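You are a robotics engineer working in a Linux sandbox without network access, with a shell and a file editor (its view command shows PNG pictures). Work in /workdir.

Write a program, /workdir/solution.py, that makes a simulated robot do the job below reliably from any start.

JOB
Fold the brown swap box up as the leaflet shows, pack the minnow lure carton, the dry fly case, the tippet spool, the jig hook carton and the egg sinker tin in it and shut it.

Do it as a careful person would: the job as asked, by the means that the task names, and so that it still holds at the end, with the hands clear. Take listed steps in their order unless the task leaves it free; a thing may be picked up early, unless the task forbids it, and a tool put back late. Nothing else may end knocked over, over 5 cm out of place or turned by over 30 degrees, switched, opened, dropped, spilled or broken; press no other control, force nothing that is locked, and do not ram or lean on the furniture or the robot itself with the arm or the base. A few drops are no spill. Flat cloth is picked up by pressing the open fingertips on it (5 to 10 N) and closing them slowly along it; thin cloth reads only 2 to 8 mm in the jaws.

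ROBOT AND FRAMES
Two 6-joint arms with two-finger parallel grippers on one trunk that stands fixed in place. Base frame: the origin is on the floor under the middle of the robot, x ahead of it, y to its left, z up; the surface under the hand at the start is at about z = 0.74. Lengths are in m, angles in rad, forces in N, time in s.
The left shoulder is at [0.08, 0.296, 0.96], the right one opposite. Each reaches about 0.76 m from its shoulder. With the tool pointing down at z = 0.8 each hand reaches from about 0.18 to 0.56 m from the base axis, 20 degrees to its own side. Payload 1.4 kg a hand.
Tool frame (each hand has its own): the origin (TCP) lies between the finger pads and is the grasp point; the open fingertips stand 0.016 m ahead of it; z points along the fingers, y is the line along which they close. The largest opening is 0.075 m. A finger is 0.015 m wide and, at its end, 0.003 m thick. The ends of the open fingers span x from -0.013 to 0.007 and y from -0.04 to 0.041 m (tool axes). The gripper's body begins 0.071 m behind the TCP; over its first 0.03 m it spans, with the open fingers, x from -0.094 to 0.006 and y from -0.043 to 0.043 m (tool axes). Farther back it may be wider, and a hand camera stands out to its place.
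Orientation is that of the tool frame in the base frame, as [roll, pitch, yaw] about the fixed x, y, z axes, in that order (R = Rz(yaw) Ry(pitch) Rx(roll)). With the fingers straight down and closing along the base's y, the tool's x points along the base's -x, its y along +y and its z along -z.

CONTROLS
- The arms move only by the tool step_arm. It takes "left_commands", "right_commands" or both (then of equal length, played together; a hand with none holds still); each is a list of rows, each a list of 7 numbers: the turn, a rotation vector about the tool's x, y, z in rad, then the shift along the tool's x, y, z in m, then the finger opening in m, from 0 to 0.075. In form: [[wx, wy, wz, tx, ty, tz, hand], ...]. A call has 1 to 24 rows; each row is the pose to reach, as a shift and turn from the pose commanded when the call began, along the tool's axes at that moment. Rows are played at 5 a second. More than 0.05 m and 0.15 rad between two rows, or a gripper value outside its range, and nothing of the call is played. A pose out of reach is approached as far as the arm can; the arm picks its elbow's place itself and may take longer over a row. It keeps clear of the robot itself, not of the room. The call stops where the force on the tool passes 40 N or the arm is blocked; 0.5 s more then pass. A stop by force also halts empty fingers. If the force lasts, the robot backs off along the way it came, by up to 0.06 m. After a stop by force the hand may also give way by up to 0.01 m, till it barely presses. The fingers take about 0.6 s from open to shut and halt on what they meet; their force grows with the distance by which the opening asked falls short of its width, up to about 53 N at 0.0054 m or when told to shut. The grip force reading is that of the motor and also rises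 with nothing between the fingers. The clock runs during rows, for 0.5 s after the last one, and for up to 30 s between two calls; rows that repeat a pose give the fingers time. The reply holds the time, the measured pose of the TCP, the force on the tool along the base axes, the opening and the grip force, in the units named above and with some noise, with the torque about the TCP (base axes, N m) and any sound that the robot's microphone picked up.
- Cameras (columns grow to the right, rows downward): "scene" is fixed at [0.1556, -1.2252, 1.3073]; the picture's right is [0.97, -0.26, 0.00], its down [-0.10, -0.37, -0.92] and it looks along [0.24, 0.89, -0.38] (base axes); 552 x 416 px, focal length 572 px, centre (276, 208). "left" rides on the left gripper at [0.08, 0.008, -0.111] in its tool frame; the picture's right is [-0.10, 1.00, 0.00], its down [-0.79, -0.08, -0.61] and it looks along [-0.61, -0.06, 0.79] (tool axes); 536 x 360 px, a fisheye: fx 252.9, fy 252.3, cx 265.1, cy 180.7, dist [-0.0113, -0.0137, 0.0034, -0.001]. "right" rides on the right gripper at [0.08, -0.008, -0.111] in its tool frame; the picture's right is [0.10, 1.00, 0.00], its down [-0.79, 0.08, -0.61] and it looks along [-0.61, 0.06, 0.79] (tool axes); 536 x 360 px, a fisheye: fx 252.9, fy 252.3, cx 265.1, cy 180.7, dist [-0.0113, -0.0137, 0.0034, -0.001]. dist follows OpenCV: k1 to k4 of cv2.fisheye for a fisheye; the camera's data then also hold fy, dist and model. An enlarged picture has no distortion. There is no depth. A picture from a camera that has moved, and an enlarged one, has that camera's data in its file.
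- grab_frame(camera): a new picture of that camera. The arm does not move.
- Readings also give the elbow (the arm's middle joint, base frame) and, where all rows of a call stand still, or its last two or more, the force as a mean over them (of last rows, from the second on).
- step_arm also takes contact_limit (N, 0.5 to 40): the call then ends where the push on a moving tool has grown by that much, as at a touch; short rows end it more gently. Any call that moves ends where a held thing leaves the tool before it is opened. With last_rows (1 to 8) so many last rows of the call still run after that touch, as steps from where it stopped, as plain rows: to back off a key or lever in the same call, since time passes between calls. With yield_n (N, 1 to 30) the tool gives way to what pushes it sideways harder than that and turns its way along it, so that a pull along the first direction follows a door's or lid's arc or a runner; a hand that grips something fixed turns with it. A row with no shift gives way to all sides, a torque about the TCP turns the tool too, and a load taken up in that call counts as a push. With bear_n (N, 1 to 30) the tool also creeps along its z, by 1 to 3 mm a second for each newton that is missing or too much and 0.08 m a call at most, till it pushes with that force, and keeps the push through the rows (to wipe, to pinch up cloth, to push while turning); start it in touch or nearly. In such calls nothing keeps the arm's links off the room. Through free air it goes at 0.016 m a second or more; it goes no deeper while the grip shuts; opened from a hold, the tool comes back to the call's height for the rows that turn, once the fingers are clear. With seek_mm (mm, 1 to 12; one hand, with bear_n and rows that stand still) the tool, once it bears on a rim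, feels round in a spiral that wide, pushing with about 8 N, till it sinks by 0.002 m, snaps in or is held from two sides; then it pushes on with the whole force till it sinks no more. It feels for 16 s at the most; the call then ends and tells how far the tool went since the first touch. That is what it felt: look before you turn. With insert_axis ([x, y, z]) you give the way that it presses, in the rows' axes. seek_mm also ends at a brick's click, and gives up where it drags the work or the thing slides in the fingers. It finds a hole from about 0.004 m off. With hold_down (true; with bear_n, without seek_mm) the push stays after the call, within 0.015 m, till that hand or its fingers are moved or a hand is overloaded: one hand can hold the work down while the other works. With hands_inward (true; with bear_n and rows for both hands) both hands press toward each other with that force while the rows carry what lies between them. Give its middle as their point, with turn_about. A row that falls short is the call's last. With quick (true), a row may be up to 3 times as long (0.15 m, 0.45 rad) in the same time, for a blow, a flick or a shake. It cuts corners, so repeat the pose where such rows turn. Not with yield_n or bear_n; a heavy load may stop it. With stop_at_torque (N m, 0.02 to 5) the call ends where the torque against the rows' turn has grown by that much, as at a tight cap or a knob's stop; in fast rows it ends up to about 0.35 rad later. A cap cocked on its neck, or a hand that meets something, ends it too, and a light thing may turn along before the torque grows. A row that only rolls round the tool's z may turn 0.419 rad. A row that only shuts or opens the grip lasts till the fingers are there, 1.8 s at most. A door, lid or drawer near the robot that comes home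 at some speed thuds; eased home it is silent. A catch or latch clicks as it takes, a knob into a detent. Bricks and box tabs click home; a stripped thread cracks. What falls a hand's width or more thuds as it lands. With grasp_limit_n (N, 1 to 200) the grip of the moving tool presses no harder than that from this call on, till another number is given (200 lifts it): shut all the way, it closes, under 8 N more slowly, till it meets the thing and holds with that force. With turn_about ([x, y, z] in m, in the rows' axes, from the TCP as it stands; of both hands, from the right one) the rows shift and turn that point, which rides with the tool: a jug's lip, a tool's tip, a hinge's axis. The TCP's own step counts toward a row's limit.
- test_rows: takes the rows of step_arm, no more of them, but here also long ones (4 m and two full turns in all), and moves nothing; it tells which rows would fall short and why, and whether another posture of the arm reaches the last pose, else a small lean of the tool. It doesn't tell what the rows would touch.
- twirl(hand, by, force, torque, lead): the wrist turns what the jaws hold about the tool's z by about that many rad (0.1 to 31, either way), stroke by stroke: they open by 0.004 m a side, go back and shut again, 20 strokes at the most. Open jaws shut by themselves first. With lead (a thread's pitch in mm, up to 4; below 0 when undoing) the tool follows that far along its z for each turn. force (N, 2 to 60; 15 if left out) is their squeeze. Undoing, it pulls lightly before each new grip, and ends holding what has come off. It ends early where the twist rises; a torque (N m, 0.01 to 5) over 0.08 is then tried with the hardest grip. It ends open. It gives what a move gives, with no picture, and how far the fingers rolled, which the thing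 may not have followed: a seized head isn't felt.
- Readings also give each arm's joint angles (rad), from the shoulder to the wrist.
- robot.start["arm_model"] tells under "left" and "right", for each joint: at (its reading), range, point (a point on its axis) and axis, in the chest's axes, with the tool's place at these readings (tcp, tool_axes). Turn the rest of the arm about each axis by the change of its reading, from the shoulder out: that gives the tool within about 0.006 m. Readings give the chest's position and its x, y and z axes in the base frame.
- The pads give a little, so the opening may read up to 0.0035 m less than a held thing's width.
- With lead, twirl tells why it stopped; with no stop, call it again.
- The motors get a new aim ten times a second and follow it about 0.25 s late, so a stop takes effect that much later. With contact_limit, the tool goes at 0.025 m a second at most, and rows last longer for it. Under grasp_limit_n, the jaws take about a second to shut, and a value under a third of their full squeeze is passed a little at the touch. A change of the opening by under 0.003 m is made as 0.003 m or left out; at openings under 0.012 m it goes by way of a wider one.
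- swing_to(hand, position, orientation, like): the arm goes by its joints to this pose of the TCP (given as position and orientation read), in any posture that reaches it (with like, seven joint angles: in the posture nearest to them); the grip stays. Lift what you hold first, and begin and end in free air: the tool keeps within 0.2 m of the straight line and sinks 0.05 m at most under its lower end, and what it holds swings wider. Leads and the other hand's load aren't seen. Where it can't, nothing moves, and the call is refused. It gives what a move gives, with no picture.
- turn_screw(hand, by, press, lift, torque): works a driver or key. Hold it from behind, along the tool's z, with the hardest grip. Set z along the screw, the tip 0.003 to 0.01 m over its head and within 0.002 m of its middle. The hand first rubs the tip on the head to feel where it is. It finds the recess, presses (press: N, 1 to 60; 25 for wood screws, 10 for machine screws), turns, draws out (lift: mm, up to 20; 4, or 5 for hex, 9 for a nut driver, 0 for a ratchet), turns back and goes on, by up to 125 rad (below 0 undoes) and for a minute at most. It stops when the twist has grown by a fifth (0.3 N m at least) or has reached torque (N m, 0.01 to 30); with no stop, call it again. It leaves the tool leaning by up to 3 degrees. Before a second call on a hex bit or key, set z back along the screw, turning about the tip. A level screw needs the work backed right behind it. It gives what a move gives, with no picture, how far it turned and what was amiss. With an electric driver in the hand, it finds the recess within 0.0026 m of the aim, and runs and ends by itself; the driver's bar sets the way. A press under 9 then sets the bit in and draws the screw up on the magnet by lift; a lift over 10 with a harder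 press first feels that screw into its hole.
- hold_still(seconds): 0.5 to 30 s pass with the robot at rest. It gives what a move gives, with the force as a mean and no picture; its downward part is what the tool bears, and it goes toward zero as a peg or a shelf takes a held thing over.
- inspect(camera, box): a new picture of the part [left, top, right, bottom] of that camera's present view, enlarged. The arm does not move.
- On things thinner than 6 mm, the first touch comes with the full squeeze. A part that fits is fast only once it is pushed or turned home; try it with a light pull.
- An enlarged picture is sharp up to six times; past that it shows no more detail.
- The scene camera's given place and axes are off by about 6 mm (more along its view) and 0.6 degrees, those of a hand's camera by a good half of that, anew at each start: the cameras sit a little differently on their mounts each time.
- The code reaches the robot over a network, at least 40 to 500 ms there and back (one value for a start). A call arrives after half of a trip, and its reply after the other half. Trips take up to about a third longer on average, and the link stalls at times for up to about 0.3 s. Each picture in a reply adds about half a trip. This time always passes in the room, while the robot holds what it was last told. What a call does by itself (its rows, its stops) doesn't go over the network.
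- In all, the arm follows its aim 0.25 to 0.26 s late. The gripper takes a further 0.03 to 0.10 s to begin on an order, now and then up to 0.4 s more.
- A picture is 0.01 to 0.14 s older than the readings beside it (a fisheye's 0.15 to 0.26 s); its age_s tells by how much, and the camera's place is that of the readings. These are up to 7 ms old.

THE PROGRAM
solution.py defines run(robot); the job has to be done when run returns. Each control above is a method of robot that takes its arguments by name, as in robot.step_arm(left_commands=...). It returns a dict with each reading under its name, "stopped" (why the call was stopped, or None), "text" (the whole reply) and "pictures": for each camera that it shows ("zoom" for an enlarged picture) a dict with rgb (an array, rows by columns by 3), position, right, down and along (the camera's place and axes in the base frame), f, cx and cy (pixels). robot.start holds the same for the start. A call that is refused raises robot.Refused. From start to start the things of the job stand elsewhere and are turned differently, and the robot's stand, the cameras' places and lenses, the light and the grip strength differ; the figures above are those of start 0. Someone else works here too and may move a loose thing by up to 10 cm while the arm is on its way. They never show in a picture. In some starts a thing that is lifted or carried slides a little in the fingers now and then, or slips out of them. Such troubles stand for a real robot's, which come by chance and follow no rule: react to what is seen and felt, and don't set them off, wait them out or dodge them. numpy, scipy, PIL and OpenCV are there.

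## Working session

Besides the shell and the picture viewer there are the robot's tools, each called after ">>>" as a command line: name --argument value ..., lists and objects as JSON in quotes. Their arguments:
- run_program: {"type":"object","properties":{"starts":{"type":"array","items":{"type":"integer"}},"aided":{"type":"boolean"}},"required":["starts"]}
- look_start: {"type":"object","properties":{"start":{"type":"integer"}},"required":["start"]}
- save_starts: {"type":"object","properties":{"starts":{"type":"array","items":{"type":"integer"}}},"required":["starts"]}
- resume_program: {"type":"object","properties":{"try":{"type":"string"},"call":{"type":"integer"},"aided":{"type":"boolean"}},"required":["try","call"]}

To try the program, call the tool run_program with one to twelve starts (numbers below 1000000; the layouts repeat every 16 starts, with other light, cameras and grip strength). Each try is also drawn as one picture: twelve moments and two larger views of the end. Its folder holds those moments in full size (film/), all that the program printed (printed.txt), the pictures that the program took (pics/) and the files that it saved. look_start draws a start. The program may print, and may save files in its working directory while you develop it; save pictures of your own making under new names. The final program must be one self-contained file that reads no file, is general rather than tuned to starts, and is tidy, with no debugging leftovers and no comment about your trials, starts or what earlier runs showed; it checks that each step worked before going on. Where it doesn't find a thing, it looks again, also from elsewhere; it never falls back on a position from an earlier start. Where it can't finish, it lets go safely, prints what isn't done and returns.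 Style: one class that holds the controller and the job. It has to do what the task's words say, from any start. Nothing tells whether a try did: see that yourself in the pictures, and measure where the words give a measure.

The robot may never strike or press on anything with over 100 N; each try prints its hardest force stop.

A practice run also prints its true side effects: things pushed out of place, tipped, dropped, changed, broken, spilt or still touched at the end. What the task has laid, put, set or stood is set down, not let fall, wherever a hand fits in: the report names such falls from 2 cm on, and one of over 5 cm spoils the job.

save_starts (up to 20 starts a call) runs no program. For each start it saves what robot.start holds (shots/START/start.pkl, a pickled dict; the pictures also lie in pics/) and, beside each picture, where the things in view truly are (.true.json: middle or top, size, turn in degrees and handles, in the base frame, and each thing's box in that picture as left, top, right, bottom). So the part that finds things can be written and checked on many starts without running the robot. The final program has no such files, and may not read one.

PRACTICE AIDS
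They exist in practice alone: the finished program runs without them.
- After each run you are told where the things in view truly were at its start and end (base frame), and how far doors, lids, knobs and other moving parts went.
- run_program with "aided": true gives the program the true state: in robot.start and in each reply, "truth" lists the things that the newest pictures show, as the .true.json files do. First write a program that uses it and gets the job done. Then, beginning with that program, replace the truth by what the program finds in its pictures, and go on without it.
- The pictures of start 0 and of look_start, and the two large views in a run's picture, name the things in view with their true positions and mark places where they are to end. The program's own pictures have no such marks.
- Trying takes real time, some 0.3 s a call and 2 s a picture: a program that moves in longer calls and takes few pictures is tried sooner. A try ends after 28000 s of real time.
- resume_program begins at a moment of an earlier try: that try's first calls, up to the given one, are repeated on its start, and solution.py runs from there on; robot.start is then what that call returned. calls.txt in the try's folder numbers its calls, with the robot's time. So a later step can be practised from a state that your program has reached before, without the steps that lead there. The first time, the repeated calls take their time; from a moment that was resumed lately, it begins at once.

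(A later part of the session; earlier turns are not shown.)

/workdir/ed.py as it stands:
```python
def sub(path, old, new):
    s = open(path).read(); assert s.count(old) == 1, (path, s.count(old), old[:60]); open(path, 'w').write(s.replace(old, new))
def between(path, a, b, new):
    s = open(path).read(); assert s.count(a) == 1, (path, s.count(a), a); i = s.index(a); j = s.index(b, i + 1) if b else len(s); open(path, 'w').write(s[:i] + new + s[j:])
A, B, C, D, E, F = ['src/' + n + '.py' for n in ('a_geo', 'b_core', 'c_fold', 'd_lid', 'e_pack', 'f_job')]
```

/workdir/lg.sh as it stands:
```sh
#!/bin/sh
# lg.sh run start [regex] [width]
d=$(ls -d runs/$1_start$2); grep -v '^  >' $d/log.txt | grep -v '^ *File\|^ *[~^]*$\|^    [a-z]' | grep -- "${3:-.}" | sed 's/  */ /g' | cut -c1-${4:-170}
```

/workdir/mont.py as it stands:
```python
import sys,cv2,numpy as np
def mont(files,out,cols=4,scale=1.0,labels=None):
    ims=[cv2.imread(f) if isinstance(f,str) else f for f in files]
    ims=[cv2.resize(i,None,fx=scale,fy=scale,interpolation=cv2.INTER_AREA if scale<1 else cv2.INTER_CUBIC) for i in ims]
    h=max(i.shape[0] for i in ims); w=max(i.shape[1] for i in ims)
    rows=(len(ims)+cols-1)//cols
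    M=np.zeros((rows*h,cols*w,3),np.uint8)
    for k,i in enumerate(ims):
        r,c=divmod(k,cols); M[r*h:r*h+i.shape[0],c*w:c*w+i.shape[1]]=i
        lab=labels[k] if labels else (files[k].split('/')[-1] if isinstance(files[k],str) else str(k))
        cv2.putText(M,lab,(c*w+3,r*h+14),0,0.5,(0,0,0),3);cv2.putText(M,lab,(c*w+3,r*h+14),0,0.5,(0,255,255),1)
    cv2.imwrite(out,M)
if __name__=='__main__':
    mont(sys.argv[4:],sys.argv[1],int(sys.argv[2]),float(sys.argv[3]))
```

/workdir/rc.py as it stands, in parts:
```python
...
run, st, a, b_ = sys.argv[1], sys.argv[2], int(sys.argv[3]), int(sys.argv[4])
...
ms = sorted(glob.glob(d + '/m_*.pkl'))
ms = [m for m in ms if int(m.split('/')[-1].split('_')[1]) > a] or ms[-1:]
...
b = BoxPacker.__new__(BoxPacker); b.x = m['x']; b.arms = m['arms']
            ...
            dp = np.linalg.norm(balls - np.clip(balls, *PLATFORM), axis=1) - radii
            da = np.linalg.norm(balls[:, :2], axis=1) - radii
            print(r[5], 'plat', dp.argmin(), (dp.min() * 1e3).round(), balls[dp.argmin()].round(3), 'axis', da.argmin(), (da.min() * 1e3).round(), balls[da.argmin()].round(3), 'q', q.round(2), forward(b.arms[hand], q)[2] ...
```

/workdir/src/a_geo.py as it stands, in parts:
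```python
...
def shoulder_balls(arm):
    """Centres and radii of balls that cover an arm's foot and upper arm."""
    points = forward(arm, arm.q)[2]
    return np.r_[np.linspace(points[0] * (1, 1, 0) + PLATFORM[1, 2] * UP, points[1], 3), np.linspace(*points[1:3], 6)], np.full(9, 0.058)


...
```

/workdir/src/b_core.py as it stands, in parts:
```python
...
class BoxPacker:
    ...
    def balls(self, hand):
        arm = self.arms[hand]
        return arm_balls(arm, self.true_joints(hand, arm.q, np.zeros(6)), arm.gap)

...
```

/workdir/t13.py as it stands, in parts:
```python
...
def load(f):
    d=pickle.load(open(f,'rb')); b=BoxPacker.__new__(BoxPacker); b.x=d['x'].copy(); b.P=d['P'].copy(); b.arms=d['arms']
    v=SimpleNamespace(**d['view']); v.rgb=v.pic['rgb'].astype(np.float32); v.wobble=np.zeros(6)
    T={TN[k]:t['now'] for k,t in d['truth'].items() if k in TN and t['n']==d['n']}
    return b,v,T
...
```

>>> run_program --starts '[15,14,7,8]' --aided true

```text
start 15: the program ran to its end; ended at 238 s after 155 calls; force stops 0; side effects: swap box is still touched; picture: runs/051_start15/film.png
truly, at the start (base frame, m): brown swap box middle [0.4, -0.09, 0.741], turned -180.0 degrees; minnow lure carton middle [0.505, 0.23, 0.76], turned -90.0 degrees; brown swap box inside top [0.4, -0.092, 0.743], turned -180.0 degrees; dry fly case middle [0.42, 0.27, 0.757], turned -90.0 degrees; tippet spool middle [0.49, 0.136, 0.757], turned 102.0 degrees; jig hook carton middle [0.42, 0.178, 0.757], turned -90.0 degrees; egg sinker tin middle [0.339, 0.27, 0.758], turned 23.0 degrees; brown swap box right side middle [0.277, -0.09, 0.741], turned to 0.0 degrees (shut 90.0, open 0.0); brown swap box right front ear middle [0.277, 0.015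, 0.741], turned to -0.0 degrees (shut 90.0, open 0.0); brown swap box front wall middle [0.4, 0.013, 0.741], turned to -0.0 degrees (shut 90.0, open 0.0); brown swap box right back ear middle [0.277, -0.193, 0.741], turned to 0.0 degrees (shut 90.0, open 0.0); brown swap box wall top middle [0.4, 0.038, 0.741], turned to -0.0 degrees (shut 90.0, open 0.0); brown swap box inner wall middle [0.4, 0.062, 0.741], turned to 0.0 degrees (shut 90.0, open 0.0); brown swap box back wall middle [0.4, -0.194, 0.741], turned to -0.0 degrees (shut 90.0, open 0.0); swap goods board middle [0.4, 0.23, 0.744], turned -90.0 degrees; brown swap box right lid wing middle [0.287, -0.294, 0.741], turned to 0.0 degrees (shut 90.0, open 0.0)
truly, at the end (base frame, m): brown swap box middle [0.37, -0.092, 0.741], turned 178.0 degrees; brown swap box inside top [0.37, -0.093, 0.743], turned 178.0 degrees; dry fly case middle [0.42, 0.27, 0.757], turned -90.0 degrees; tippet spool middle [0.49, 0.136, 0.757], turned 102.0 degrees; jig hook carton middle [0.42, 0.178, 0.757], turned -90.0 degrees; egg sinker tin middle [0.339, 0.27, 0.758], turned 23.0 degrees; brown swap box front wall middle [0.373, 0.011, 0.742], turned to 0.0 degrees (shut 90.0, open 0.0); brown swap box wall top middle [0.374, 0.036, 0.742], turned to -0.0 degrees (shut 90.0, open 0.0); brown swap box left back ear middle [0.486, -0.198, 0.753], turned to 0.0 degrees (shut 90.0, open 0.0); brown swap box left side middle [0.489, -0.096, 0.753], turned to 31.9 degrees (shut 90.0, open 0.0); brown swap box inner wall middle [0.375, 0.061, 0.742], turned to -0.0 degrees (shut 90.0, open 0.0); brown swap box left front ear middle [0.493, 0.01, 0.753], turned to 0.0 degrees (shut 90.0, open 0.0); brown swap box right front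 ear middle [0.25, 0.018, 0.742], turned to 0.1 degrees (shut 90.0, open 0.0); brown swap box right side middle [0.246, -0.088, 0.742], turned to 0.0 degrees (shut 90.0, open 0.0); brown swap box left lid wing middle [0.476, -0.3, 0.742], turned to 0.0 degrees (shut 90.0, open 0.0); brown swap box back wall middle [0.366, -0.195, 0.741], turned to 0.0 degrees (shut 90.0, open 0.0)
truly, parts that move: brown swap box right side turns from 90 (shut) to 0 (open) degrees: 0 at the start, 0 to 0 on the way, 0 at the end; brown swap box right front ear turns from 90 (shut) to 0 (open) degrees: -0 at the start, -0 to 0.1 on the way, 0.1 at the end; brown swap box front wall turns from 90 (shut) to 0 (open) degrees: -0 at the start, -0 to 0.1 on the way, 0 at the end; brown swap box right back ear turns from 90 (shut) to 0 (open) degrees: 0 at the start, 0 to 0 on the way, 0 at the end; brown swap box wall top turns from 90 (shut) to 0 (open) degrees: -0 at the start, -0 to -0 on the way, -0 at the end; brown swap box inner wall turns from 90 (shut) to 0 (open) degrees: 0 at the start, 0 to 0 on the way, -0 at the end; brown swap box back wall turns from 90 (shut) to 0 (open) degrees: -0 at the start, -0 to 0.1 on the way, 0 at the end; brown swap box right lid wing turns from 90 (shut) to 0 (open) degrees: 0 at the start, 0 to 0 on the way, 0 at the end
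tion.py", line 1788, in run
    main(b)
    ~~~~^^^
  File "solution.py", line 1813, in main
    steps(b, skip=['pack'])
    ~~~~~^^^^^^^^^^^^^^^^^^
  File "solution.py", line 1809, in steps
    if k not in skip: getattr(b, k)()
                      ~~~~~~~~~~~~~^^
  File "solution.py", line 1325, in fold_sides
    self.overfold("side" + k)
    ~~~~~~~~~~~~~^^^^^^^^^^^^
  File "solution.py", line 1275, in overfold
    poses = self.approach("right", paths)
  File "solution.py", line 692, in approach
    raise Failed("the box does not keep still")
<run_path>.Failed: the box does not keep still

start 14: the program ran to its end; ended at 256 s after 171 calls; force stops 1, the hardest at 40 N; side effects: none; picture: runs/051_start14/film.png
truly, at the start (base frame, m): brown swap box middle [0.45, -0.29, 0.741], turned -180.0 degrees; minnow lure carton middle [0.566, 0.007, 0.76], turned -100.0 degrees; brown swap box inside top [0.45, -0.292, 0.743], turned -180.0 degrees; dry fly case middle [0.488, 0.06, 0.757], turned -100.0 degrees; tippet spool middle [0.401, -0.023, 0.757], turned 109.0 degrees; jig hook carton middle [0.473, -0.031, 0.757], turned -100.0 degrees; egg sinker tin middle [0.313, 0.052, 0.755], turned 3.0 degrees; brown swap box right front ear middle [0.327, -0.185, 0.741], turned to -0.0 degrees (shut 90.0, open 0.0); brown swap box right side middle [0.327, -0.29, 0.741], turned to 0.0 degrees (shut 90.0, open 0.0); brown swap box front wall middle [0.45, -0.187, 0.741], turned to -0.0 degrees (shut 90.0, open 0.0); brown swap box wall top middle [0.45, -0.162, 0.741], turned to -0.0 degrees (shut 90.0, open 0.0); brown swap box inner wall middle [0.45, -0.138, 0.741], turned to 0.0 degrees (shut 90.0, open 0.0); brown swap box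 right back ear middle [0.327, -0.393, 0.741], turned to 0.0 degrees (shut 90.0, open 0.0); brown swap box back wall middle [0.45, -0.394, 0.741], turned to -0.0 degrees (shut 90.0, open 0.0); brown swap box left front ear middle [0.573, -0.185, 0.741], turned to -0.0 degrees (shut 90.0, open 0.0); brown swap box left side middle [0.573, -0.29, 0.741], turned to 0.0 degrees (shut 90.0, open 0.0)
truly, at the end (base frame, m): brown swap box middle [0.361, -0.295, 0.742], turned -180.0 degrees; minnow lure carton middle [0.566, 0.007, 0.76], turned -100.0 degrees; brown swap box inside top [0.361, -0.297, 0.743], turned -180.0 degrees; dry fly case middle [0.488, 0.06, 0.757], turned -100.0 degrees; tippet spool middle [0.401, -0.023, 0.757], turned 109.0 degrees; jig hook carton middle [0.473, -0.031, 0.757], turned -100.0 degrees; egg sinker tin middle [0.313, 0.052, 0.755], turned 3.0 degrees; brown swap box front wall middle [0.361, -0.192, 0.742], turned to 0.1 degrees (shut 90.0, open 0.0); brown swap box wall top middle [0.36, -0.167, 0.742], turned to -0.0 degrees (shut 90.0, open 0.0); brown swap box inner wall middle [0.36, -0.143, 0.742], turned to -0.0 degrees (shut 90.0, open 0.0); brown swap box left front ear middle [0.48, -0.189, 0.753], turned to 0.0 degrees (shut 90.0, open 0.0); brown swap box left side middle [0.481, -0.294, 0.753], turned to 31.6 degrees (shut 90.0, open 0.0); brown swap box right front ear middle [0.239, -0.191, 0.748], turned to -0.0 degrees (shut 90.0, open 0.0); brown swap box right side middle [0.239, -0.296, 0.748], turned to 18.1 degrees (shut 90.0, open 0.0); brown swap box back wall middle [0.362, -0.399, 0.742], turned to -0.0 degrees (shut 90.0, open 0.0); brown swap box left back ear middle [0.482, -0.397, 0.753], turned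 to 0.1 degrees (shut 90.0, open 0.0)
truly, parts that move: brown swap box right front ear turns from 90 (shut) to 0 (open) degrees: -0 at the start, -0 to -0 on the way, -0 at the end; brown swap box right side turns from 90 (shut) to 0 (open) degrees: 0 at the start, 0 to 41.7 on the way, 18.1 at the end; brown swap box front wall turns from 90 (shut) to 0 (open) degrees: -0 at the start, -0 to 0.1 on the way, 0.1 at the end; brown swap box wall top turns from 90 (shut) to 0 (open) degrees: -0 at the start, -0 to -0 on the way, -0 at the end; brown swap box inner wall turns from 90 (shut) to 0 (open) degrees: 0 at the start, 0 to 0 on the way, -0 at the end; brown swap box right back ear turns from 90 (shut) to 0 (open) degrees: 0 at the start, 0 to 0 on the way, 0 at the end; brown swap box back wall turns from 90 (shut) to 0 (open) degrees: -0 at the start, -0 to 0.1 on the way, -0 at the end; brown swap box left front ear turns from 90 (shut) to 0 (open) degrees: -0 at the start, -0 to -0 on the way, 0 at the end
 in (
    ~~~~~~~~~~^^^^^^^^^^^^^^^^^^^^^^^^^^^^^^^^^^^^^^^^^^^^^^^^^^^^^^^^^^^^^^^^^^^^^^^^^^^^^^^^^^^^^^^^^
        (80, 35, 80), (70, 35, 45), (65, 36, 20), (60, 40, 0))], force)
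        ^^^^^^^^^^^^^^^^^^^^^^^^^^^^^^^^^^^^^^^^^^^^^^^^^^^^^^^^^^^^^^^
  File "solution.py", line 1085, in press
    poses = self.approach(hand, paths)
  File "solution.py", line 687, in approach
    self.swing(hand, poses[0])
    ~~~~~~~~~~^^^^^^^^^^^^^^^^
  File "solution.py", line 677, in swing
    raise Failed("the %s hand was stopped on its way" % hand)
<run_path>.Failed: the left hand was stopped on its way

start 7: the program ran to its end; ended at 20 s after 13 calls; force stops 0; side effects: none; picture: runs/051_start7/film.png
truly, at the start (base frame, m): brown swap box middle [0.35, -0.24, 0.741], turned -180.0 degrees; minnow lure carton middle [0.454, 0.071, 0.76], turned -95.0 degrees; brown swap box inside top [0.35, -0.242, 0.743], turned -180.0 degrees; dry fly case middle [0.372, 0.118, 0.757], turned -95.0 degrees; tippet spool middle [0.208, 0.151, 0.756], turned -29.0 degrees; jig hook carton middle [0.365, 0.027, 0.757], turned -95.0 degrees; egg sinker tin middle [0.294, -0.01, 0.758], turned 167.0 degrees; swap goods board middle [0.349, 0.08, 0.744], turned -95.0 degrees; brown swap box front wall middle [0.35, -0.137, 0.741], turned to -0.0 degrees (shut 90.0, open 0.0); brown swap box wall top middle [0.35, -0.112, 0.741], turned to -0.0 degrees (shut 90.0, open 0.0); brown swap box right side middle [0.227, -0.24, 0.741], turned to 0.0 degrees (shut 90.0, open 0.0); brown swap box inner wall middle [0.35, -0.088, 0.741], turned to 0.0 degrees (shut 90.0, open 0.0); brown swap box right front ear middle [0.227, -0.135, 0.741], turned to -0.0 degrees (shut 90.0, open 0.0); brown swap box back wall middle [0.35, -0.344, 0.741], turned to -0.0 degrees (shut 90.0, open 0.0); brown swap box left side middle [0.473, -0.24, 0.741],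 turned to 0.0 degrees (shut 90.0, open 0.0); brown swap box left front ear middle [0.473, -0.135, 0.741], turned to -0.0 degrees (shut 90.0, open 0.0)
truly, at the end (base frame, m): brown swap box middle [0.35, -0.24, 0.741], turned -180.0 degrees; minnow lure carton middle [0.454, 0.071, 0.76], turned -95.0 degrees; brown swap box inside top [0.35, -0.242, 0.743], turned -180.0 degrees; dry fly case middle [0.372, 0.118, 0.757], turned -95.0 degrees; tippet spool middle [0.208, 0.151, 0.756], turned -29.0 degrees; jig hook carton middle [0.365, 0.027, 0.757], turned -95.0 degrees; egg sinker tin middle [0.294, -0.01, 0.758], turned 167.0 degrees; brown swap box right side middle [0.227, -0.24, 0.741], turned to 0.0 degrees (shut 90.0, open 0.0); brown swap box right back ear middle [0.227, -0.343, 0.741], turned to 0.0 degrees (shut 90.0, open 0.0); brown swap box back wall middle [0.35, -0.344, 0.741], turned to -0.0 degrees (shut 90.0, open 0.0); brown swap box right front ear middle [0.227, -0.135, 0.741], turned to -0.0 degrees (shut 90.0, open 0.0); brown swap box front wall middle [0.35, -0.137, 0.741], turned to -0.0 degrees (shut 90.0, open 0.0); brown swap box right lid wing middle [0.237, -0.444, 0.741], turned to 0.0 degrees (shut 90.0, open 0.0); brown swap box lid middle [0.35, -0.442, 0.741], turned to 0.0 degrees (shut 90.0, open 0.0); brown swap box wall top middle [0.35, -0.112, 0.741], turned to -0.0 degrees (shut 90.0, open 0.0); brown swap box left side middle [0.473, -0.24, 0.741], turned to 0.0 degrees (shut 90.0, open 0.0)
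truly, parts that move: brown swap box front wall turns from 90 (shut) to 0 (open) degrees: -0 at the start, -0 to -0 on the way, -0 at the end; brown swap box wall top turns from 90 (shut) to 0 (open) degrees: -0 at the start, -0 to -0 on the way, -0 at the end; brown swap box right side turns from 90 (shut) to 0 (open) degrees: 0 at the start, 0 to 0 on the way, 0 at the end; brown swap box inner wall turns from 90 (shut) to 0 (open) degrees: 0 at the start, 0 to 0 on the way, 0 at the end; brown swap box right front ear turns from 90 (shut) to 0 (open) degrees: -0 at the start, -0 to -0 on the way, -0 at the end; brown swap box back wall turns from 90 (shut) to 0 (open) degrees: -0 at the start, -0 to -0 on the way, -0 at the end; brown swap box left side turns from 90 (shut) to 0 (open) degrees: 0 at the start, 0 to 0 on the way, 0 at the end; brown swap box left front ear turns from 90 (shut) to 0 (open) degrees: -0 at the start, -0 to -0 on the way, -0 at the end
elf.take_readings(self.robot.swing_to(hand=hand, position=p.tolist(), orientation=Rotation.from_matrix(R).as_euler("xyz").tolist()))
                       ~~~~~~~~~~~~~~~~~~~^^^^^^^^^^^^^^^^^^^^^^^^^^^^^^^^^^^^^^^^^^^^^^^^^^^^^^^^^^^^^^^^^^^^^^^^^^^^^^^^^^^^^^^^^^^^^^
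  File "solution.py", line 1716, in g
    r = f(**a); s.eat(r); s.t = r.get('time_s', s.t)
           ~~~~~~~~~~~~^^
Refused: it found no way there; nothing moved

start 8: the program ran to its end; ended at 416 s after 278 calls; force stops 1, the hardest at 40 N; side effects: none; picture: runs/051_start8/film.png
truly, at the start (base frame, m): brown swap box middle [0.5, -0.24, 0.741], turned -180.0 degrees; minnow lure carton middle [0.606, 0.083, 0.76], turned -87.0 degrees; brown swap box inside top [0.5, -0.242, 0.743], turned -180.0 degrees; dry fly case middle [0.519, 0.118, 0.757], turned -87.0 degrees; tippet spool middle [0.438, 0.162, 0.757], turned 106.0 degrees; jig hook carton middle [0.524, 0.027, 0.757], turned -87.0 degrees; egg sinker tin middle [0.459, -0.011, 0.758], turned 98.0 degrees; brown swap box right front ear middle [0.377, -0.135, 0.741], turned to -0.0 degrees (shut 90.0, open 0.0); brown swap box right side middle [0.377, -0.24, 0.741], turned to 0.0 degrees (shut 90.0, open 0.0); brown swap box front wall middle [0.5, -0.137, 0.741], turned to -0.0 degrees (shut 90.0, open 0.0); brown swap box wall top middle [0.5, -0.112, 0.741], turned to -0.0 degrees (shut 90.0, open 0.0); brown swap box inner wall middle [0.5, -0.088, 0.741], turned to 0.0 degrees (shut 90.0, open 0.0); brown swap box right back ear middle [0.377, -0.343, 0.741], turned to 0.0 degrees (shut 90.0, open 0.0); brown swap box back wall middle [0.5, -0.344, 0.741], turned to -0.0 degrees (shut 90.0, open 0.0); brown swap box left front ear middle [0.623, -0.135, 0.741], turned to -0.0 degrees (shut 90.0, open 0.0); brown swap box left side middle [0.623, -0.24, 0.741], turned to 0.0 degrees (shut 90.0, open 0.0)
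truly, at the end (base frame, m): brown swap box middle [0.324, -0.236, 0.742], turned -179.0 degrees; minnow lure carton middle [0.606, 0.083, 0.76], turned -87.0 degrees; brown swap box inside top [0.324, -0.238, 0.743], turned -179.0 degrees; dry fly case middle [0.519, 0.118, 0.757], turned -87.0 degrees; tippet spool middle [0.438, 0.162, 0.757], turned 106.0 degrees; jig hook carton middle [0.524, 0.027, 0.757], turned -87.0 degrees; egg sinker tin middle [0.459, -0.011, 0.758], turned 98.0 degrees; brown swap box left back ear middle [0.448, -0.337, 0.746], turned to 1.2 degrees (shut 90.0, open 0.0); brown swap box left side middle [0.447, -0.234, 0.746], turned to 11.8 degrees (shut 90.0, open 0.0); brown swap box back wall middle [0.326, -0.34, 0.742], turned to 0.0 degrees (shut 90.0, open 0.0); brown swap box left lid wing middle [0.441, -0.439, 0.742], turned to 0.8 degrees (shut 90.0, open 0.0); brown swap box left front ear middle [0.445, -0.129, 0.746], turned to -0.0 degrees (shut 90.0, open 0.0); brown swap box lid middle [0.327, -0.438, 0.741], turned to -0.0 degrees (shut 90.0, open 0.0); brown swap box front wall middle [0.323, -0.133, 0.742], turned to 0.0 degrees (shut 90.0, open 0.0); brown swap box wall top middle [0.323, -0.108, 0.742], turned to -0.0 degrees (shut 90.0, open 0.0); brown swap box inner wall middle [0.322, -0.084, 0.742], turned to -0.0 degrees (shut 90.0, open 0.0)
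truly, parts that move: brown swap box right front ear turns from 90 (shut) to 0 (open) degrees: -0 at the start, -0 to -0 on the way, 0 at the end; brown swap box right side turns from 90 (shut) to 0 (open) degrees: 0 at the start, 0 to 41.5 on the way, 17.9 at the end; brown swap box front wall turns from 90 (shut) to 0 (open) degrees: -0 at the start, -0 to 0.1 on the way, 0 at the end; brown swap box wall top turns from 90 (shut) to 0 (open) degrees: -0 at the start, -0 to -0 on the way, -0 at the end; brown swap box inner wall turns from 90 (shut) to 0 (open) degrees: 0 at the start, 0 to 0 on the way, -0 at the end; brown swap box right back ear turns from 90 (shut) to 0 (open) degrees: 0 at the start, 0 to 0 on the way, 0 at the end; brown swap box back wall turns from 90 (shut) to 0 (open) degrees: -0 at the start, -0 to 2 on the way, 0 at the end; brown swap box left front ear turns from 90 (shut) to 0 (open) degrees: -0 at the start, -0 to -0 on the way, -0 at the end
Traceback (most recent call last):
  File "solution.py", line 1788, in run
    main(b)
    ~~~~^^^
  File "solution.py", line 1813, in main
    steps(b, skip=['pack'])
    ~~~~~^^^^^^^^^^^^^^^^^^
  File "solution.py", line 1809, in steps
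    if k not in skip: getattr(b, k)()
                      ~~~~~~~~~~~~~^^
  File "solution.py", line 1323, in fold_sides
    self.lift_side("side" + k, 28)
    ~~~~~~~~~~~~~~^^^^^^^^^^^^^^^^
  File "solution.py", line 1241, in lift_side
    raise Failed("a side does not come off the table")
<run_path>.Failed: a side does not come off the table
```

```bash
cd /workdir; for s in 15 14 7 8; do echo "--- $s"; sh lg.sh 051 $s | grep -v "^ fit .* \[\([0-9]*\)\. \1\.\]" | cut -c1-190 | head -52; done
```

```text
--- 15
===== find
 fit 0 scene [219. 221.]
MARK find 1 1.0 real 1 cpu 1
===== fold_sides
 look 0054 0.99 212/214 100/100 d -1 -0 0 at 394 -93 -0 
# 64 pinch right t 103.3 tip [104.8 -57.6 3.1] miss [-3. -2.6 -6.2] [-0.8 0.1 1.1] F [ 6.2 0.9 26. ] gap 0.0626 grip 14.9
 look 0070 0.99 212/214 100/100 d 2 0 -0 at 396 -93 -0 sideF 9/9
 look 0074 0.99 215/217 98/98 d 0 -0 0 at 396 -93 -0 
# 84 pinch right t 128.0 tip [104. -56.6 4.7] miss [-1.5 -1.6 -6.2] [-0.5 -0.1 0.3] F [ 5.6 0.7 23. ] gap 0.058 grip 9.8
 look 0090 0.99 213/215 102/102 d 0 0 -0 at 396 -93 -1 
 look 0094 1.00 212/213 99/99 d 1 -1 -0 at 397 -93 -1 
# 104 pinch right t 152.6 tip [ 89.7 -58.9 2.1] miss [ -8.9 -3.8 -12.3] [-0.9 1.1 -0. ] F [ 4.2 0. 19.9] gap 0.0443 grip 4.2
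 look 0110 0.99 207/209 101/101 d -18 -1 -1 at 379 -94 -1 sideF 25/25
 look 0114 0.99 195/197 98/98 d 0 -0 -0 at 379 -94 -2 
# 124 pinch right t 187.8 tip [ 91.8 -59.4 0. ] miss [ -7.2 -4.2 -12. ] [-1.1 1. -0.1] F [ 3.4 1.1 20.5] gap 0.0425 grip 4.2
 look 0130 0.96 208/210 102/113 d -15 -0 -1 at 364 -94 -2 sideF 32/32
 look 0136 0.97 215/217 202/212 d -0 -0 -0 at 364 -94 -2 
 look 0143 0.85 204/206 76/124 d -1 -2 2 at 363 -97 0 
 look 0147 0.88 203/205 88/124 d -0 -1 -0 at 363 -98 -0 
 look 0151 0.91 204/206 83/110 d 3 1 0 at 366 -97 -0 
 look 0155 0.88 204/205 85/122 d -2 -0 -0 at 364 -97 -0 
Traceback (most recent call last):
<run_path>.Failed: the box does not keep still
--- 14
===== find
MARK find 1 1.0 real 1 cpu 1
===== fold_sides
 look 0028 0.98 158/163 103/103 d -1 -1 -0 at 461 -295 -0 
# 38 pinch right t 58.7 tip [-113.1 -57. 5.9] miss [-5.3 -1.9 -3.5] [-0.3 1.3 -1.6] F [-2.9 -1.4 30. ] gap 0.0643 grip 14.2
 look 0044 1.00 170/170 105/105 d -2 0 0 at 459 -295 -0 
 look 0048 0.98 158/162 100/100 d 0 0 0 at 459 -294 -0 
# 56 pinch right t 82.5 tip [-109.9 -57.8 8.3] miss [-4.4 -2.8 -2.9] [-0.3 1.5 -0.9] F [-4.2 -0.8 30. ] gap 0.0598 grip 12.8
 look 0062 1.00 169/169 104/104 d 0 -0 -0 at 459 -294 -0 
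 look 0066 1.00 192/192 134/134 d 0 2 0 at 460 -293 -0 
 look 0081 1.00 186/187 126/126 d 8 -1 1 at 376 -298 0 
 fit 86 left [195. 240.]
 fit 93 left [184. 227.]
 fit 96 left [218. 226.]
 fit 99 left [157. 201.]
 fit 102 left [177. 196.]
 fit 105 left [164. 165.]
 look 0111 1.00 179/179 99/99 d 1 -1 -0 at 376 -296 1 
# 121 pinch right t 184.4 tip [106.2 -53.4 6.9] miss [-1.6 1.6 -2.5] [-0.6 0.3 1. ] F [ 2.9 1.8 26.4] gap 0.0632 grip 15.3
 look 0127 1.00 180/180 101/101 d 2 0 0 at 379 -296 1 
 look 0131 1.00 184/184 98/98 d -0 -0 -0 at 378 -296 1 
# 141 pinch right t 210.5 tip [101.8 -54.9 7.5] miss [-3.7 0. -3.8] [-0.5 0.2 0.6] F [ 2.3 1.2 27.7] gap 0.0595 grip 11.1
 look 0147 1.00 180/180 102/102 d 1 1 0 at 379 -296 1 
 look 0151 1.00 176/176 99/99 d -0 -0 -0 at 379 -296 1 
# 161 pinch right t 235.8 tip [ 91. -52.5 7.4] miss [-7.7 2.4 -6.6] [0.1 1.4 0.1] F [ 0.4 2.4 25.1] gap 0.053 grip 7.6
# 162 STOP stopped (right hand): the force on the tool passed its limit at 40 N (the readings are fro
# 162 TEXT ['stopped (right hand): the force on the tool passed its limit at 40 N (the readings are from after the stop); the commanded pose is now the measured one']
 look 0167 0.97 225/234 95/96 d -6 -2 -0 at 373 -298 0 sideF 32/32
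# 170 TEXT ['left hand out of reach, approached as far as the arm can: row 4 (row 4: the arm is stretched; short by 0.011 m and 0.017 rad)']
Traceback (most recent call last):
<run_path>.Failed: the left hand was stopped on its way
--- 7
===== find
 fit 0 right [110. 156.]
 fit 0 scene [150. 157.]
MARK find 1 0.9 real 1 cpu 1
===== fold_sides
# 12 TEXT ["right hand out of reach, approached as far as the arm can: row 22 (row 22: the arm would meet the robot's body; short by 0.004 m and 0.105 rad)"]
Traceback (most recent call last):
Refused: it found no way there; nothing moved
--- 8
===== find
MARK find 1 1.0 real 1 cpu 1
===== fold_sides
 look 0028 1.00 197/197 103/103 d -1 0 0 at 492 -235 0 
# 38 pinch right t 58.7 tip [-113.4 -56.3 3.1] miss [-5.6 -1.4 -6.3] [0. 1.1 0. ] F [-2.9 0. 28.3] gap 0.0601 grip 14.0
 look 0044 1.00 201/201 105/105 d -1 -0 0 at 490 -235 0 
 look 0048 1.00 197/197 102/102 d 0 0 -0 at 491 -235 0 
# 58 pinch right t 84.9 tip [-109.4 -55.5 7. ] miss [-3.9 -0.5 -4.3] [ 0. 1. -0.2] F [ 0.4 -0.7 27.4] gap 0.0581 grip 10.4
 look 0064 1.00 197/197 104/104 d -0 1 0 at 491 -234 1 
 look 0068 1.00 208/208 133/133 d 1 -1 -0 at 492 -235 0 
 look 0083 1.00 200/200 125/125 d 11 1 2 at 401 -238 2 
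 fit 87 left [211. 231.]
 fit 93 left [216. 225.]
 fit 96 left [223. 227.]
 fit 99 left [196. 215.]
 fit 102 left [132. 133.]
 look 0110 1.00 209/209 134/134 d -0 1 0 at 403 -241 2 
 look 0121 1.00 205/205 125/125 d 5 -2 0 at 393 -239 2 
 look 0125 1.00 218/218 100/100 d -0 -1 0 at 393 -240 2 
# 135 pinch right t 201.2 tip [104.5 -56.2 3.9] miss [-3.3 -1.3 -5.5] [-0.8 0.1 0.9] F [ 5.6 0.8 25.6] gap 0.062 grip 15.6
 look 0141 1.00 222/222 101/101 d 0 -0 -0 at 393 -240 2 sideF 9/9
 look 0145 1.00 218/218 97/97 d -0 0 0 at 392 -239 2 
# 155 pinch right t 227.1 tip [103.5 -54.8 5.6] miss [-2.1 0.1 -5.5] [-0.4 0.2 0. ] F [ 6.4 0.8 25.5] gap 0.0589 grip 9.1
 look 0161 1.00 218/218 100/100 d -4 -1 -0 at 388 -240 1 
 look 0165 1.00 211/211 96/96 d 1 -0 0 at 389 -240 1 
# 172 pinch right t 251.8 tip [ 97.8 -56.9 7.2] miss [-0.5 -1.9 -7.9] [-1.1 0.3 -0.1] F [ 9.6 0. 17.1] gap 0.0425 grip 6.0
 look 0178 1.00 217/217 102/102 d -15 -0 -1 at 374 -240 1 sideF 22/23
 look 0182 1.00 211/211 99/99 d 0 0 0 at 375 -240 1 
# 192 STOP stopped in row 15 (right hand): the force on the tool passed its limit at 40 N (the readin
# 192 pinch right t 288.9 tip [110.3 -56. 18. ] miss [0. 0. 0.] [0. 0. 0.] F [ 0.8 -0.1 1.3] gap 0.046 grip 0.1
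 look 0198 1.00 207/207 99/100 d -11 0 -0 at 364 -240 1 sideF 25/25
 look 0202 1.00 206/207 88/88 d 1 -1 -0 at 365 -241 1 
# 212 pinch right t 325.3 tip [ 80.6 -54.9 -0.4] miss [-18.3 -0.2 -12.7] [-0.8 3.8 0.2] F [ 5.6 0.2 23.7] gap 0.0269 grip 0.2
 look 0218 1.00 207/207 99/99 d -13 3 -0 at 352 -238 1 sideF 14/14
 look 0222 1.00 206/207 90/90 d 1 -0 -0 at 353 -238 1 
# 232 pinch right t 353.1 tip [ 83.7 -55.7 4.3] miss [-14.4 -0.9 -11.7] [-1. 3.4 -0. ] F [ 7.6 3.7 19. ] gap 0.0304 grip 0.0
 look 0238 1.00 203/203 100/100 d -12 1 -1 at 341 -237 0 sideF 13/13
 look 0242 0.99 204/206 90/90 d 0 -1 -0 at 341 -238 0 
# 252 pinch right t 382.1 tip [ 82.2 -57.1 3.5] miss [-15.7 -2.2 -12.8] [-1.3 3.6 -0.1] F [ 9.7 1.3 17.3] gap 0.0285 grip 0.1
 look 0258 1.00 161/161 100/100 d -13 2 0 at 329 -235 1 sideF 12/12
 look 0262 0.99 161/163 90/90 d -0 -1 -0 at 329 -237 1 
# 272 pinch right t 409.8 tip [104.5 -56.6 2.7] miss [-1.2 -1.7 -7.2] [-0.9 -0.1 0.2] F [ 5.2 1.7 21.6] gap 0.0382 grip 0.0
 look 0278 1.00 153/153 100/100 d -12 1 0 at 317 -236 1 sideF 12/12
Traceback (most recent call last):
<run_path>.Failed: a side does not come off the table
```

```bash
cd /workdir && python3 rc.py 051 15 95 108; echo; python3 rc.py 051 14 152 171; python3 rc.py 051 14 168 171 left v;  python3 rc.py 051 7 1 13 right v 2>&1 | tail -5; sh lg.sh 050 7 | head -4; python3 mont.py v/a.png 3 0.8 runs/051_start15/o_0143_right.jpg runs/051_start15/o_0147_right.jpg runs/051_start15/o_0143_scene.jpg
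```

```text
95 tip [ 507.8 -150.6    9.2] cmd- [-3. -1. -8.] z [-0.  0. -1.] yz -0.1 dq [-4. 19.  2. -5. -9.  5.] F [0.5 0.6 1.6] ff [0. 0. 0.] gap 0.0749
96 tip [ 506.8 -150.3    9.2] cmd- [-0. -1. -6.] z [-0.01  0.01 -1.  ] yz -0.3 dq [ -3.  23. -19.   9.  -3.  -4.] F [-7.  -1.   0.9] ff [0. 0. 0.] gap 0.0749
97 tip [ 509.2 -150.1    7.9] cmd- [-1. -1. -4.] z [-0. -0. -1.] yz -0.1 dq [  1.  16. -12.   7.   6.  -2.] F [-5.1 -1.1  0.9] ff [0. 0. 0.] gap 0.0749
98 tip [ 506.3 -151.2    5.8] cmd- [4. 3. 8.] z [-0.01  0.   -1.  ] yz -0.5 dq [  3. -17.  -1.  -1.  -3.   4.] F [ 5.6  1.6 -3.7] ff [0. 0. 0.] gap 0.0749
99 tip [ 506.8 -151.1    7.6] cmd- [ 4.  1. 10.] z [-0.01 -0.   -1.  ] yz -0.4 dq [  4. -18.  -8.   9.   8.   4.] F [ 3.3  0.  -2.2] ff [0. 0. 0.] gap 0.0749
100 tip [ 507.9 -150.9    9.2] cmd- [ 5.  2. 10.] z [-0.01 -0.   -1.  ] yz -0.3 dq [  5. -18.  -9.   5.   8.   4.] F [-2.1 -1.  -2.1] ff [0. 0. 0.] gap 0.0749
101 tip [ 506.8 -150.9    1.8] cmd- [ -4.  -1. -13.] z [-0. -0. -1.] yz -0.2 dq [  4.  27.   3. -10.  10.   6.] F [-0.3 -1.   3.2] ff [ 0.  0. -1.] gap 0.0749
102 tip [ 502.7 -152.6   -8. ] cmd- [-43. -36. -88.] z [-0.02 -0.02 -1.  ] yz -1.2 dq [  3. 161.  79. -88. 140.   2.] F [ 3.9  0.2 30.7] ff [  0.   0. -31.] gap 0.0749
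103 tip [ 500.8 -152.5   -3.6] cmd- [-40. -34. -78.] z [-0.01 -0.01 -1.  ] yz -0.3 dq [  5. 145.  66. -62. 141.   5.] F [-1.   0.3 27.1] ff [  0.   0. -31.] gap 0.0677
104 tip [ 485.7 -153.5    2.4] cmd- [-156.  -55.  -82.] z [ 0.48 -0.02 -0.88] yz 28.6 dq [  3. 126.  91. 351.  38. -48.] F [ 4.2  0.  19.9] ff [  0.   0. -31.] gap 0.0443
106 tip [ 508.4 -154.4    2.8] cmd- [-1.  2. -3.] z [-0. -0. -1.] yz -0.3 dq [  1.  17. -17.   9.  -9.  -7.] F [-8.2 -1.4  0.8] ff [0. 0. 0.] gap 0.0749
107 tip [ 509.8 -149.7   57.2] cmd- [ 1.  4. 10.] z [ 0.    0.01 -1.  ] yz 0.2 dq [  6. -15. -12.  14.  -5.  -5.] F [-1.4 -0.8 -1.3] ff [0. 0. 0.] gap 0.0749

152 tip [ 490.2 -349.5    8.5] cmd- [-4. -3. -8.] z [-0.  0. -1.] yz -0.3 dq [ -4.  15.   7. -12.  10.  -4.] F [0.5 0.1 1.4] ff [0. 0. 0.] gap 0.0751
153 tip [ 493.5 -351.8    7.3] cmd- [ 2. -1. -3.] z [ 0. -0. -1.] yz 0.3 dq [ 3.  9. -5. -6. 10.  8.] F [-4.5  1.2  0.6] ff [0. 0. 0.] gap 0.0751
154 tip [ 490.4 -349.5    6.9] cmd- [-0. -0.  5.] z [-0.  0. -1.] yz -0.3 dq [  4. -16.   5.   8.  10.  12.] F [ 2.9 -1.4 -0.9] ff [0. 0. 0.] gap 0.0751
155 tip [ 491.8 -350.9    8.8] cmd- [5. 0. 9.] z [-0.  0. -1.] yz -0.2 dq [  7. -20.  -3.   3.  10.  12.] F [-1.8 -0.6 -2.2] ff [0. 0. 0.] gap 0.0751
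156 tip [ 493.5 -349.     9.5] cmd- [2. 0. 6.] z [ 0.  0. -1.] yz 0.0 dq [  6. -23.  17. -13.  10.  10.] F [ 5.4 -1.7 -1.6] ff [0. 0. 0.] gap 0.0751
157 tip [ 492.4 -347.8    8.8] cmd- [ 1. -0.  6.] z [ 0.  0. -1.] yz 0.0 dq [  4. -25.  18. -13.  10.  -1.] F [ 7.9 -1.  -1.8] ff [0. 0. 0.] gap 0.0751
158 tip [ 490.2 -348.4    0.9] cmd- [ -3.  -4. -11.] z [-0.01  0.   -1.  ] yz -0.5 dq [ -6.  18.  14. -25.  14.   9.] F [-0.5  2.   5.7] ff [ 0.  0. -1.] gap 0.0751
159 tip [ 485.  -349.7   -6.2] cmd- [-28. -17. -78.] z [-0.03 -0.   -1.  ] yz -1.5 dq [  -4.  147.   68. -168.  111.   12.] F [ 0.6 -0.1 32.7] ff [  0.   0. -31.] gap 0.0751
160 tip [ 484.3 -350.4   -1.4] cmd- [-27. -18. -70.] z [-0.01 -0.   -1.  ] yz -0.8 dq [  -4.  127.   74. -157.  113.   -1.] F [ 1.7  0.2 28.6] ff [  0.   0. -31.] gap 0.0687
161 tip [ 470.3 -347.1    7. ] cmd- [-132.    5.  -74.] z [ 0.45  0.01 -0.89] yz 27.0 dq [ -8. 123.  87. 227. 153. -60.] F [ 0.4  2.4 25.1] ff [  0.   0. -31.] gap 0.053
163 tip [ 576.3 -365.9  134.3] cmd- [ -86.   17. -136.] z [ 0.44  0.01 -0.9 ] yz 26.0 dq [ 42. 271. -15. 198. 122.  -3.] F [-9.   2.4 -0.7] ff [0. 0. 0.] gap 0.0745
164 tip [ 552.8 -364.5  184.8] cmd- [ -58.   15. -121.] z [ 0.44  0.01 -0.9 ] yz 26.2 dq [ 54. 281. -80. 227. 132.   4.] F [ 7.6 -1.5  1.3] ff [0. 0. 0.] gap 0.0745
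166 tip [ 553.3 -364.6  185.5] cmd- [ -58.   15. -121.] z [ 0.44  0.01 -0.9 ] yz 26.4 dq [ 54. 281. -78. 227. 132.   3.] F [ 2.8 -0.5 -1.5] ff [0. 0. 0.] gap 0.0745
168 tip [ 293.  -466.7  257.4] cmd- [  2.  18. -16.] z [ 0.44  0.03 -0.9 ] yz 1.9 dq [ 232.  315. -275.  301.  302.  168.] F [ 3.  -0.9  1.2] ff [0. 0. 0.] gap 0.0
169 tip [ 293.  -466.7  257.4] cmd- [  2.  18. -16.] z [ 0.44  0.03 -0.9 ] yz 1.9 dq [ 232.  315. -275.  301.  302.  168.] F [ 2.6 -1.8  1.6] ff [0. 0. 0.] gap 0.0
170 tip [ 293.  -466.7  257.4] cmd- [  2.  18. -16.] z [ 0.44  0.03 -0.9 ] yz 1.9 dq [ 232.  315. -275.  301.  302.  168.] F [ 3.3 -1.7  1.2] ff [0. 0. 0.] gap 0.0
168 tip [301.3 399.4 240.2] cmd- [-3.  3.  5.] z [ 0.01  0.01 -1.  ] yz 0.5 dq [-10.  -8. -13.  17.   4. -15.] F [ 0.2 -0.4 -0.4] ff [0. 0. 0.] gap 0.0
169 tip [ 452.1 -155.6  103. ] cmd- [-3.  2. -1.] z [ 0.18 -0.47 -0.87] yz -0.7 dq [  0. -51. 105. -54.  -6.  -6.] F [-6.3  7.  -0.1] ff [0. 0. 0.] gap 0.0
170 tip [ 381.8 -246.3   78.2] cmd- [-13.  -5.  -8.] z [ 0.11 -0.57 -0.81] yz -0.3 dq [ 20. -29.  90. -54.  -7.  -4.] F [ 2.  -1.8  1.1] ff [0. 0. 0.] gap 0.0
168 plat 0 173.0 [0.295 0.398 0.985] axis 29 319.0 [0.146 0.33  1.224] q [-0.34  0.11  1.64  1.41  1.56 -0.35] [0.11 0.32 1.22]
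168 plat 7 175.0 [0.293 0.398 0.99 ] axis 29 318.0 [0.144 0.33  1.226] q [-0.35  0.1   1.63  1.43  1.56 -0.36] [0.1  0.32 1.22]
169 plat 29 186.0 [0.267 0.075 1.066] axis 29 236.0 [0.267 0.075 1.066] q [ 0.83  1.18  0.5   0.98  1.37 -0.32] [0.24 0.11 1.06]
169 plat 29 194.0 [0.264 0.079 1.076] axis 29 233.0 [0.264 0.079 1.076] q [ 0.83  1.13  0.6   0.93  1.36 -0.33] [0.24 0.11 1.07]
170 plat 29 139.0 [0.232 0.033 1.03 ] axis 29 192.0 [0.232 0.033 1.03 ] q [ 1.    1.32  0.34  0.9   1.34 -0.32] [0.21 0.07 1.02]
170 plat 29 141.0 [0.225 0.031 1.035] axis 29 186.0 [0.225 0.031 1.035] q [ 1.02  1.3   0.43  0.85  1.33 -0.32] [0.2  0.07 1.03]
Traceback (most recent call last):
  File "/workdir/rc.py", line 12, in <module>
    m = pickle.load(open(ms[0], 'rb'))
                         ~~^^^
IndexError: list index out of range
===== find
 fit 0 right [110. 156.]
 fit 0 scene [150. 157.]
MARK find 1 1.0
```

View /workdir/v/a.png

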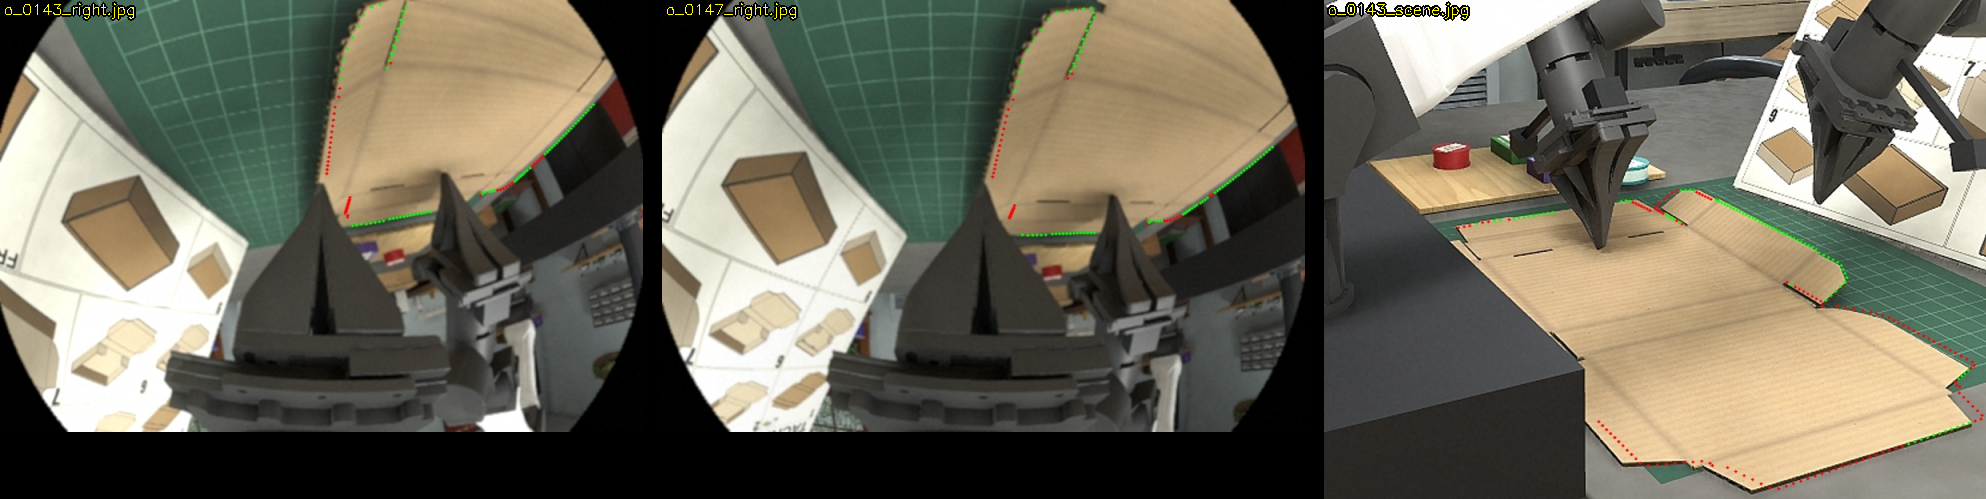

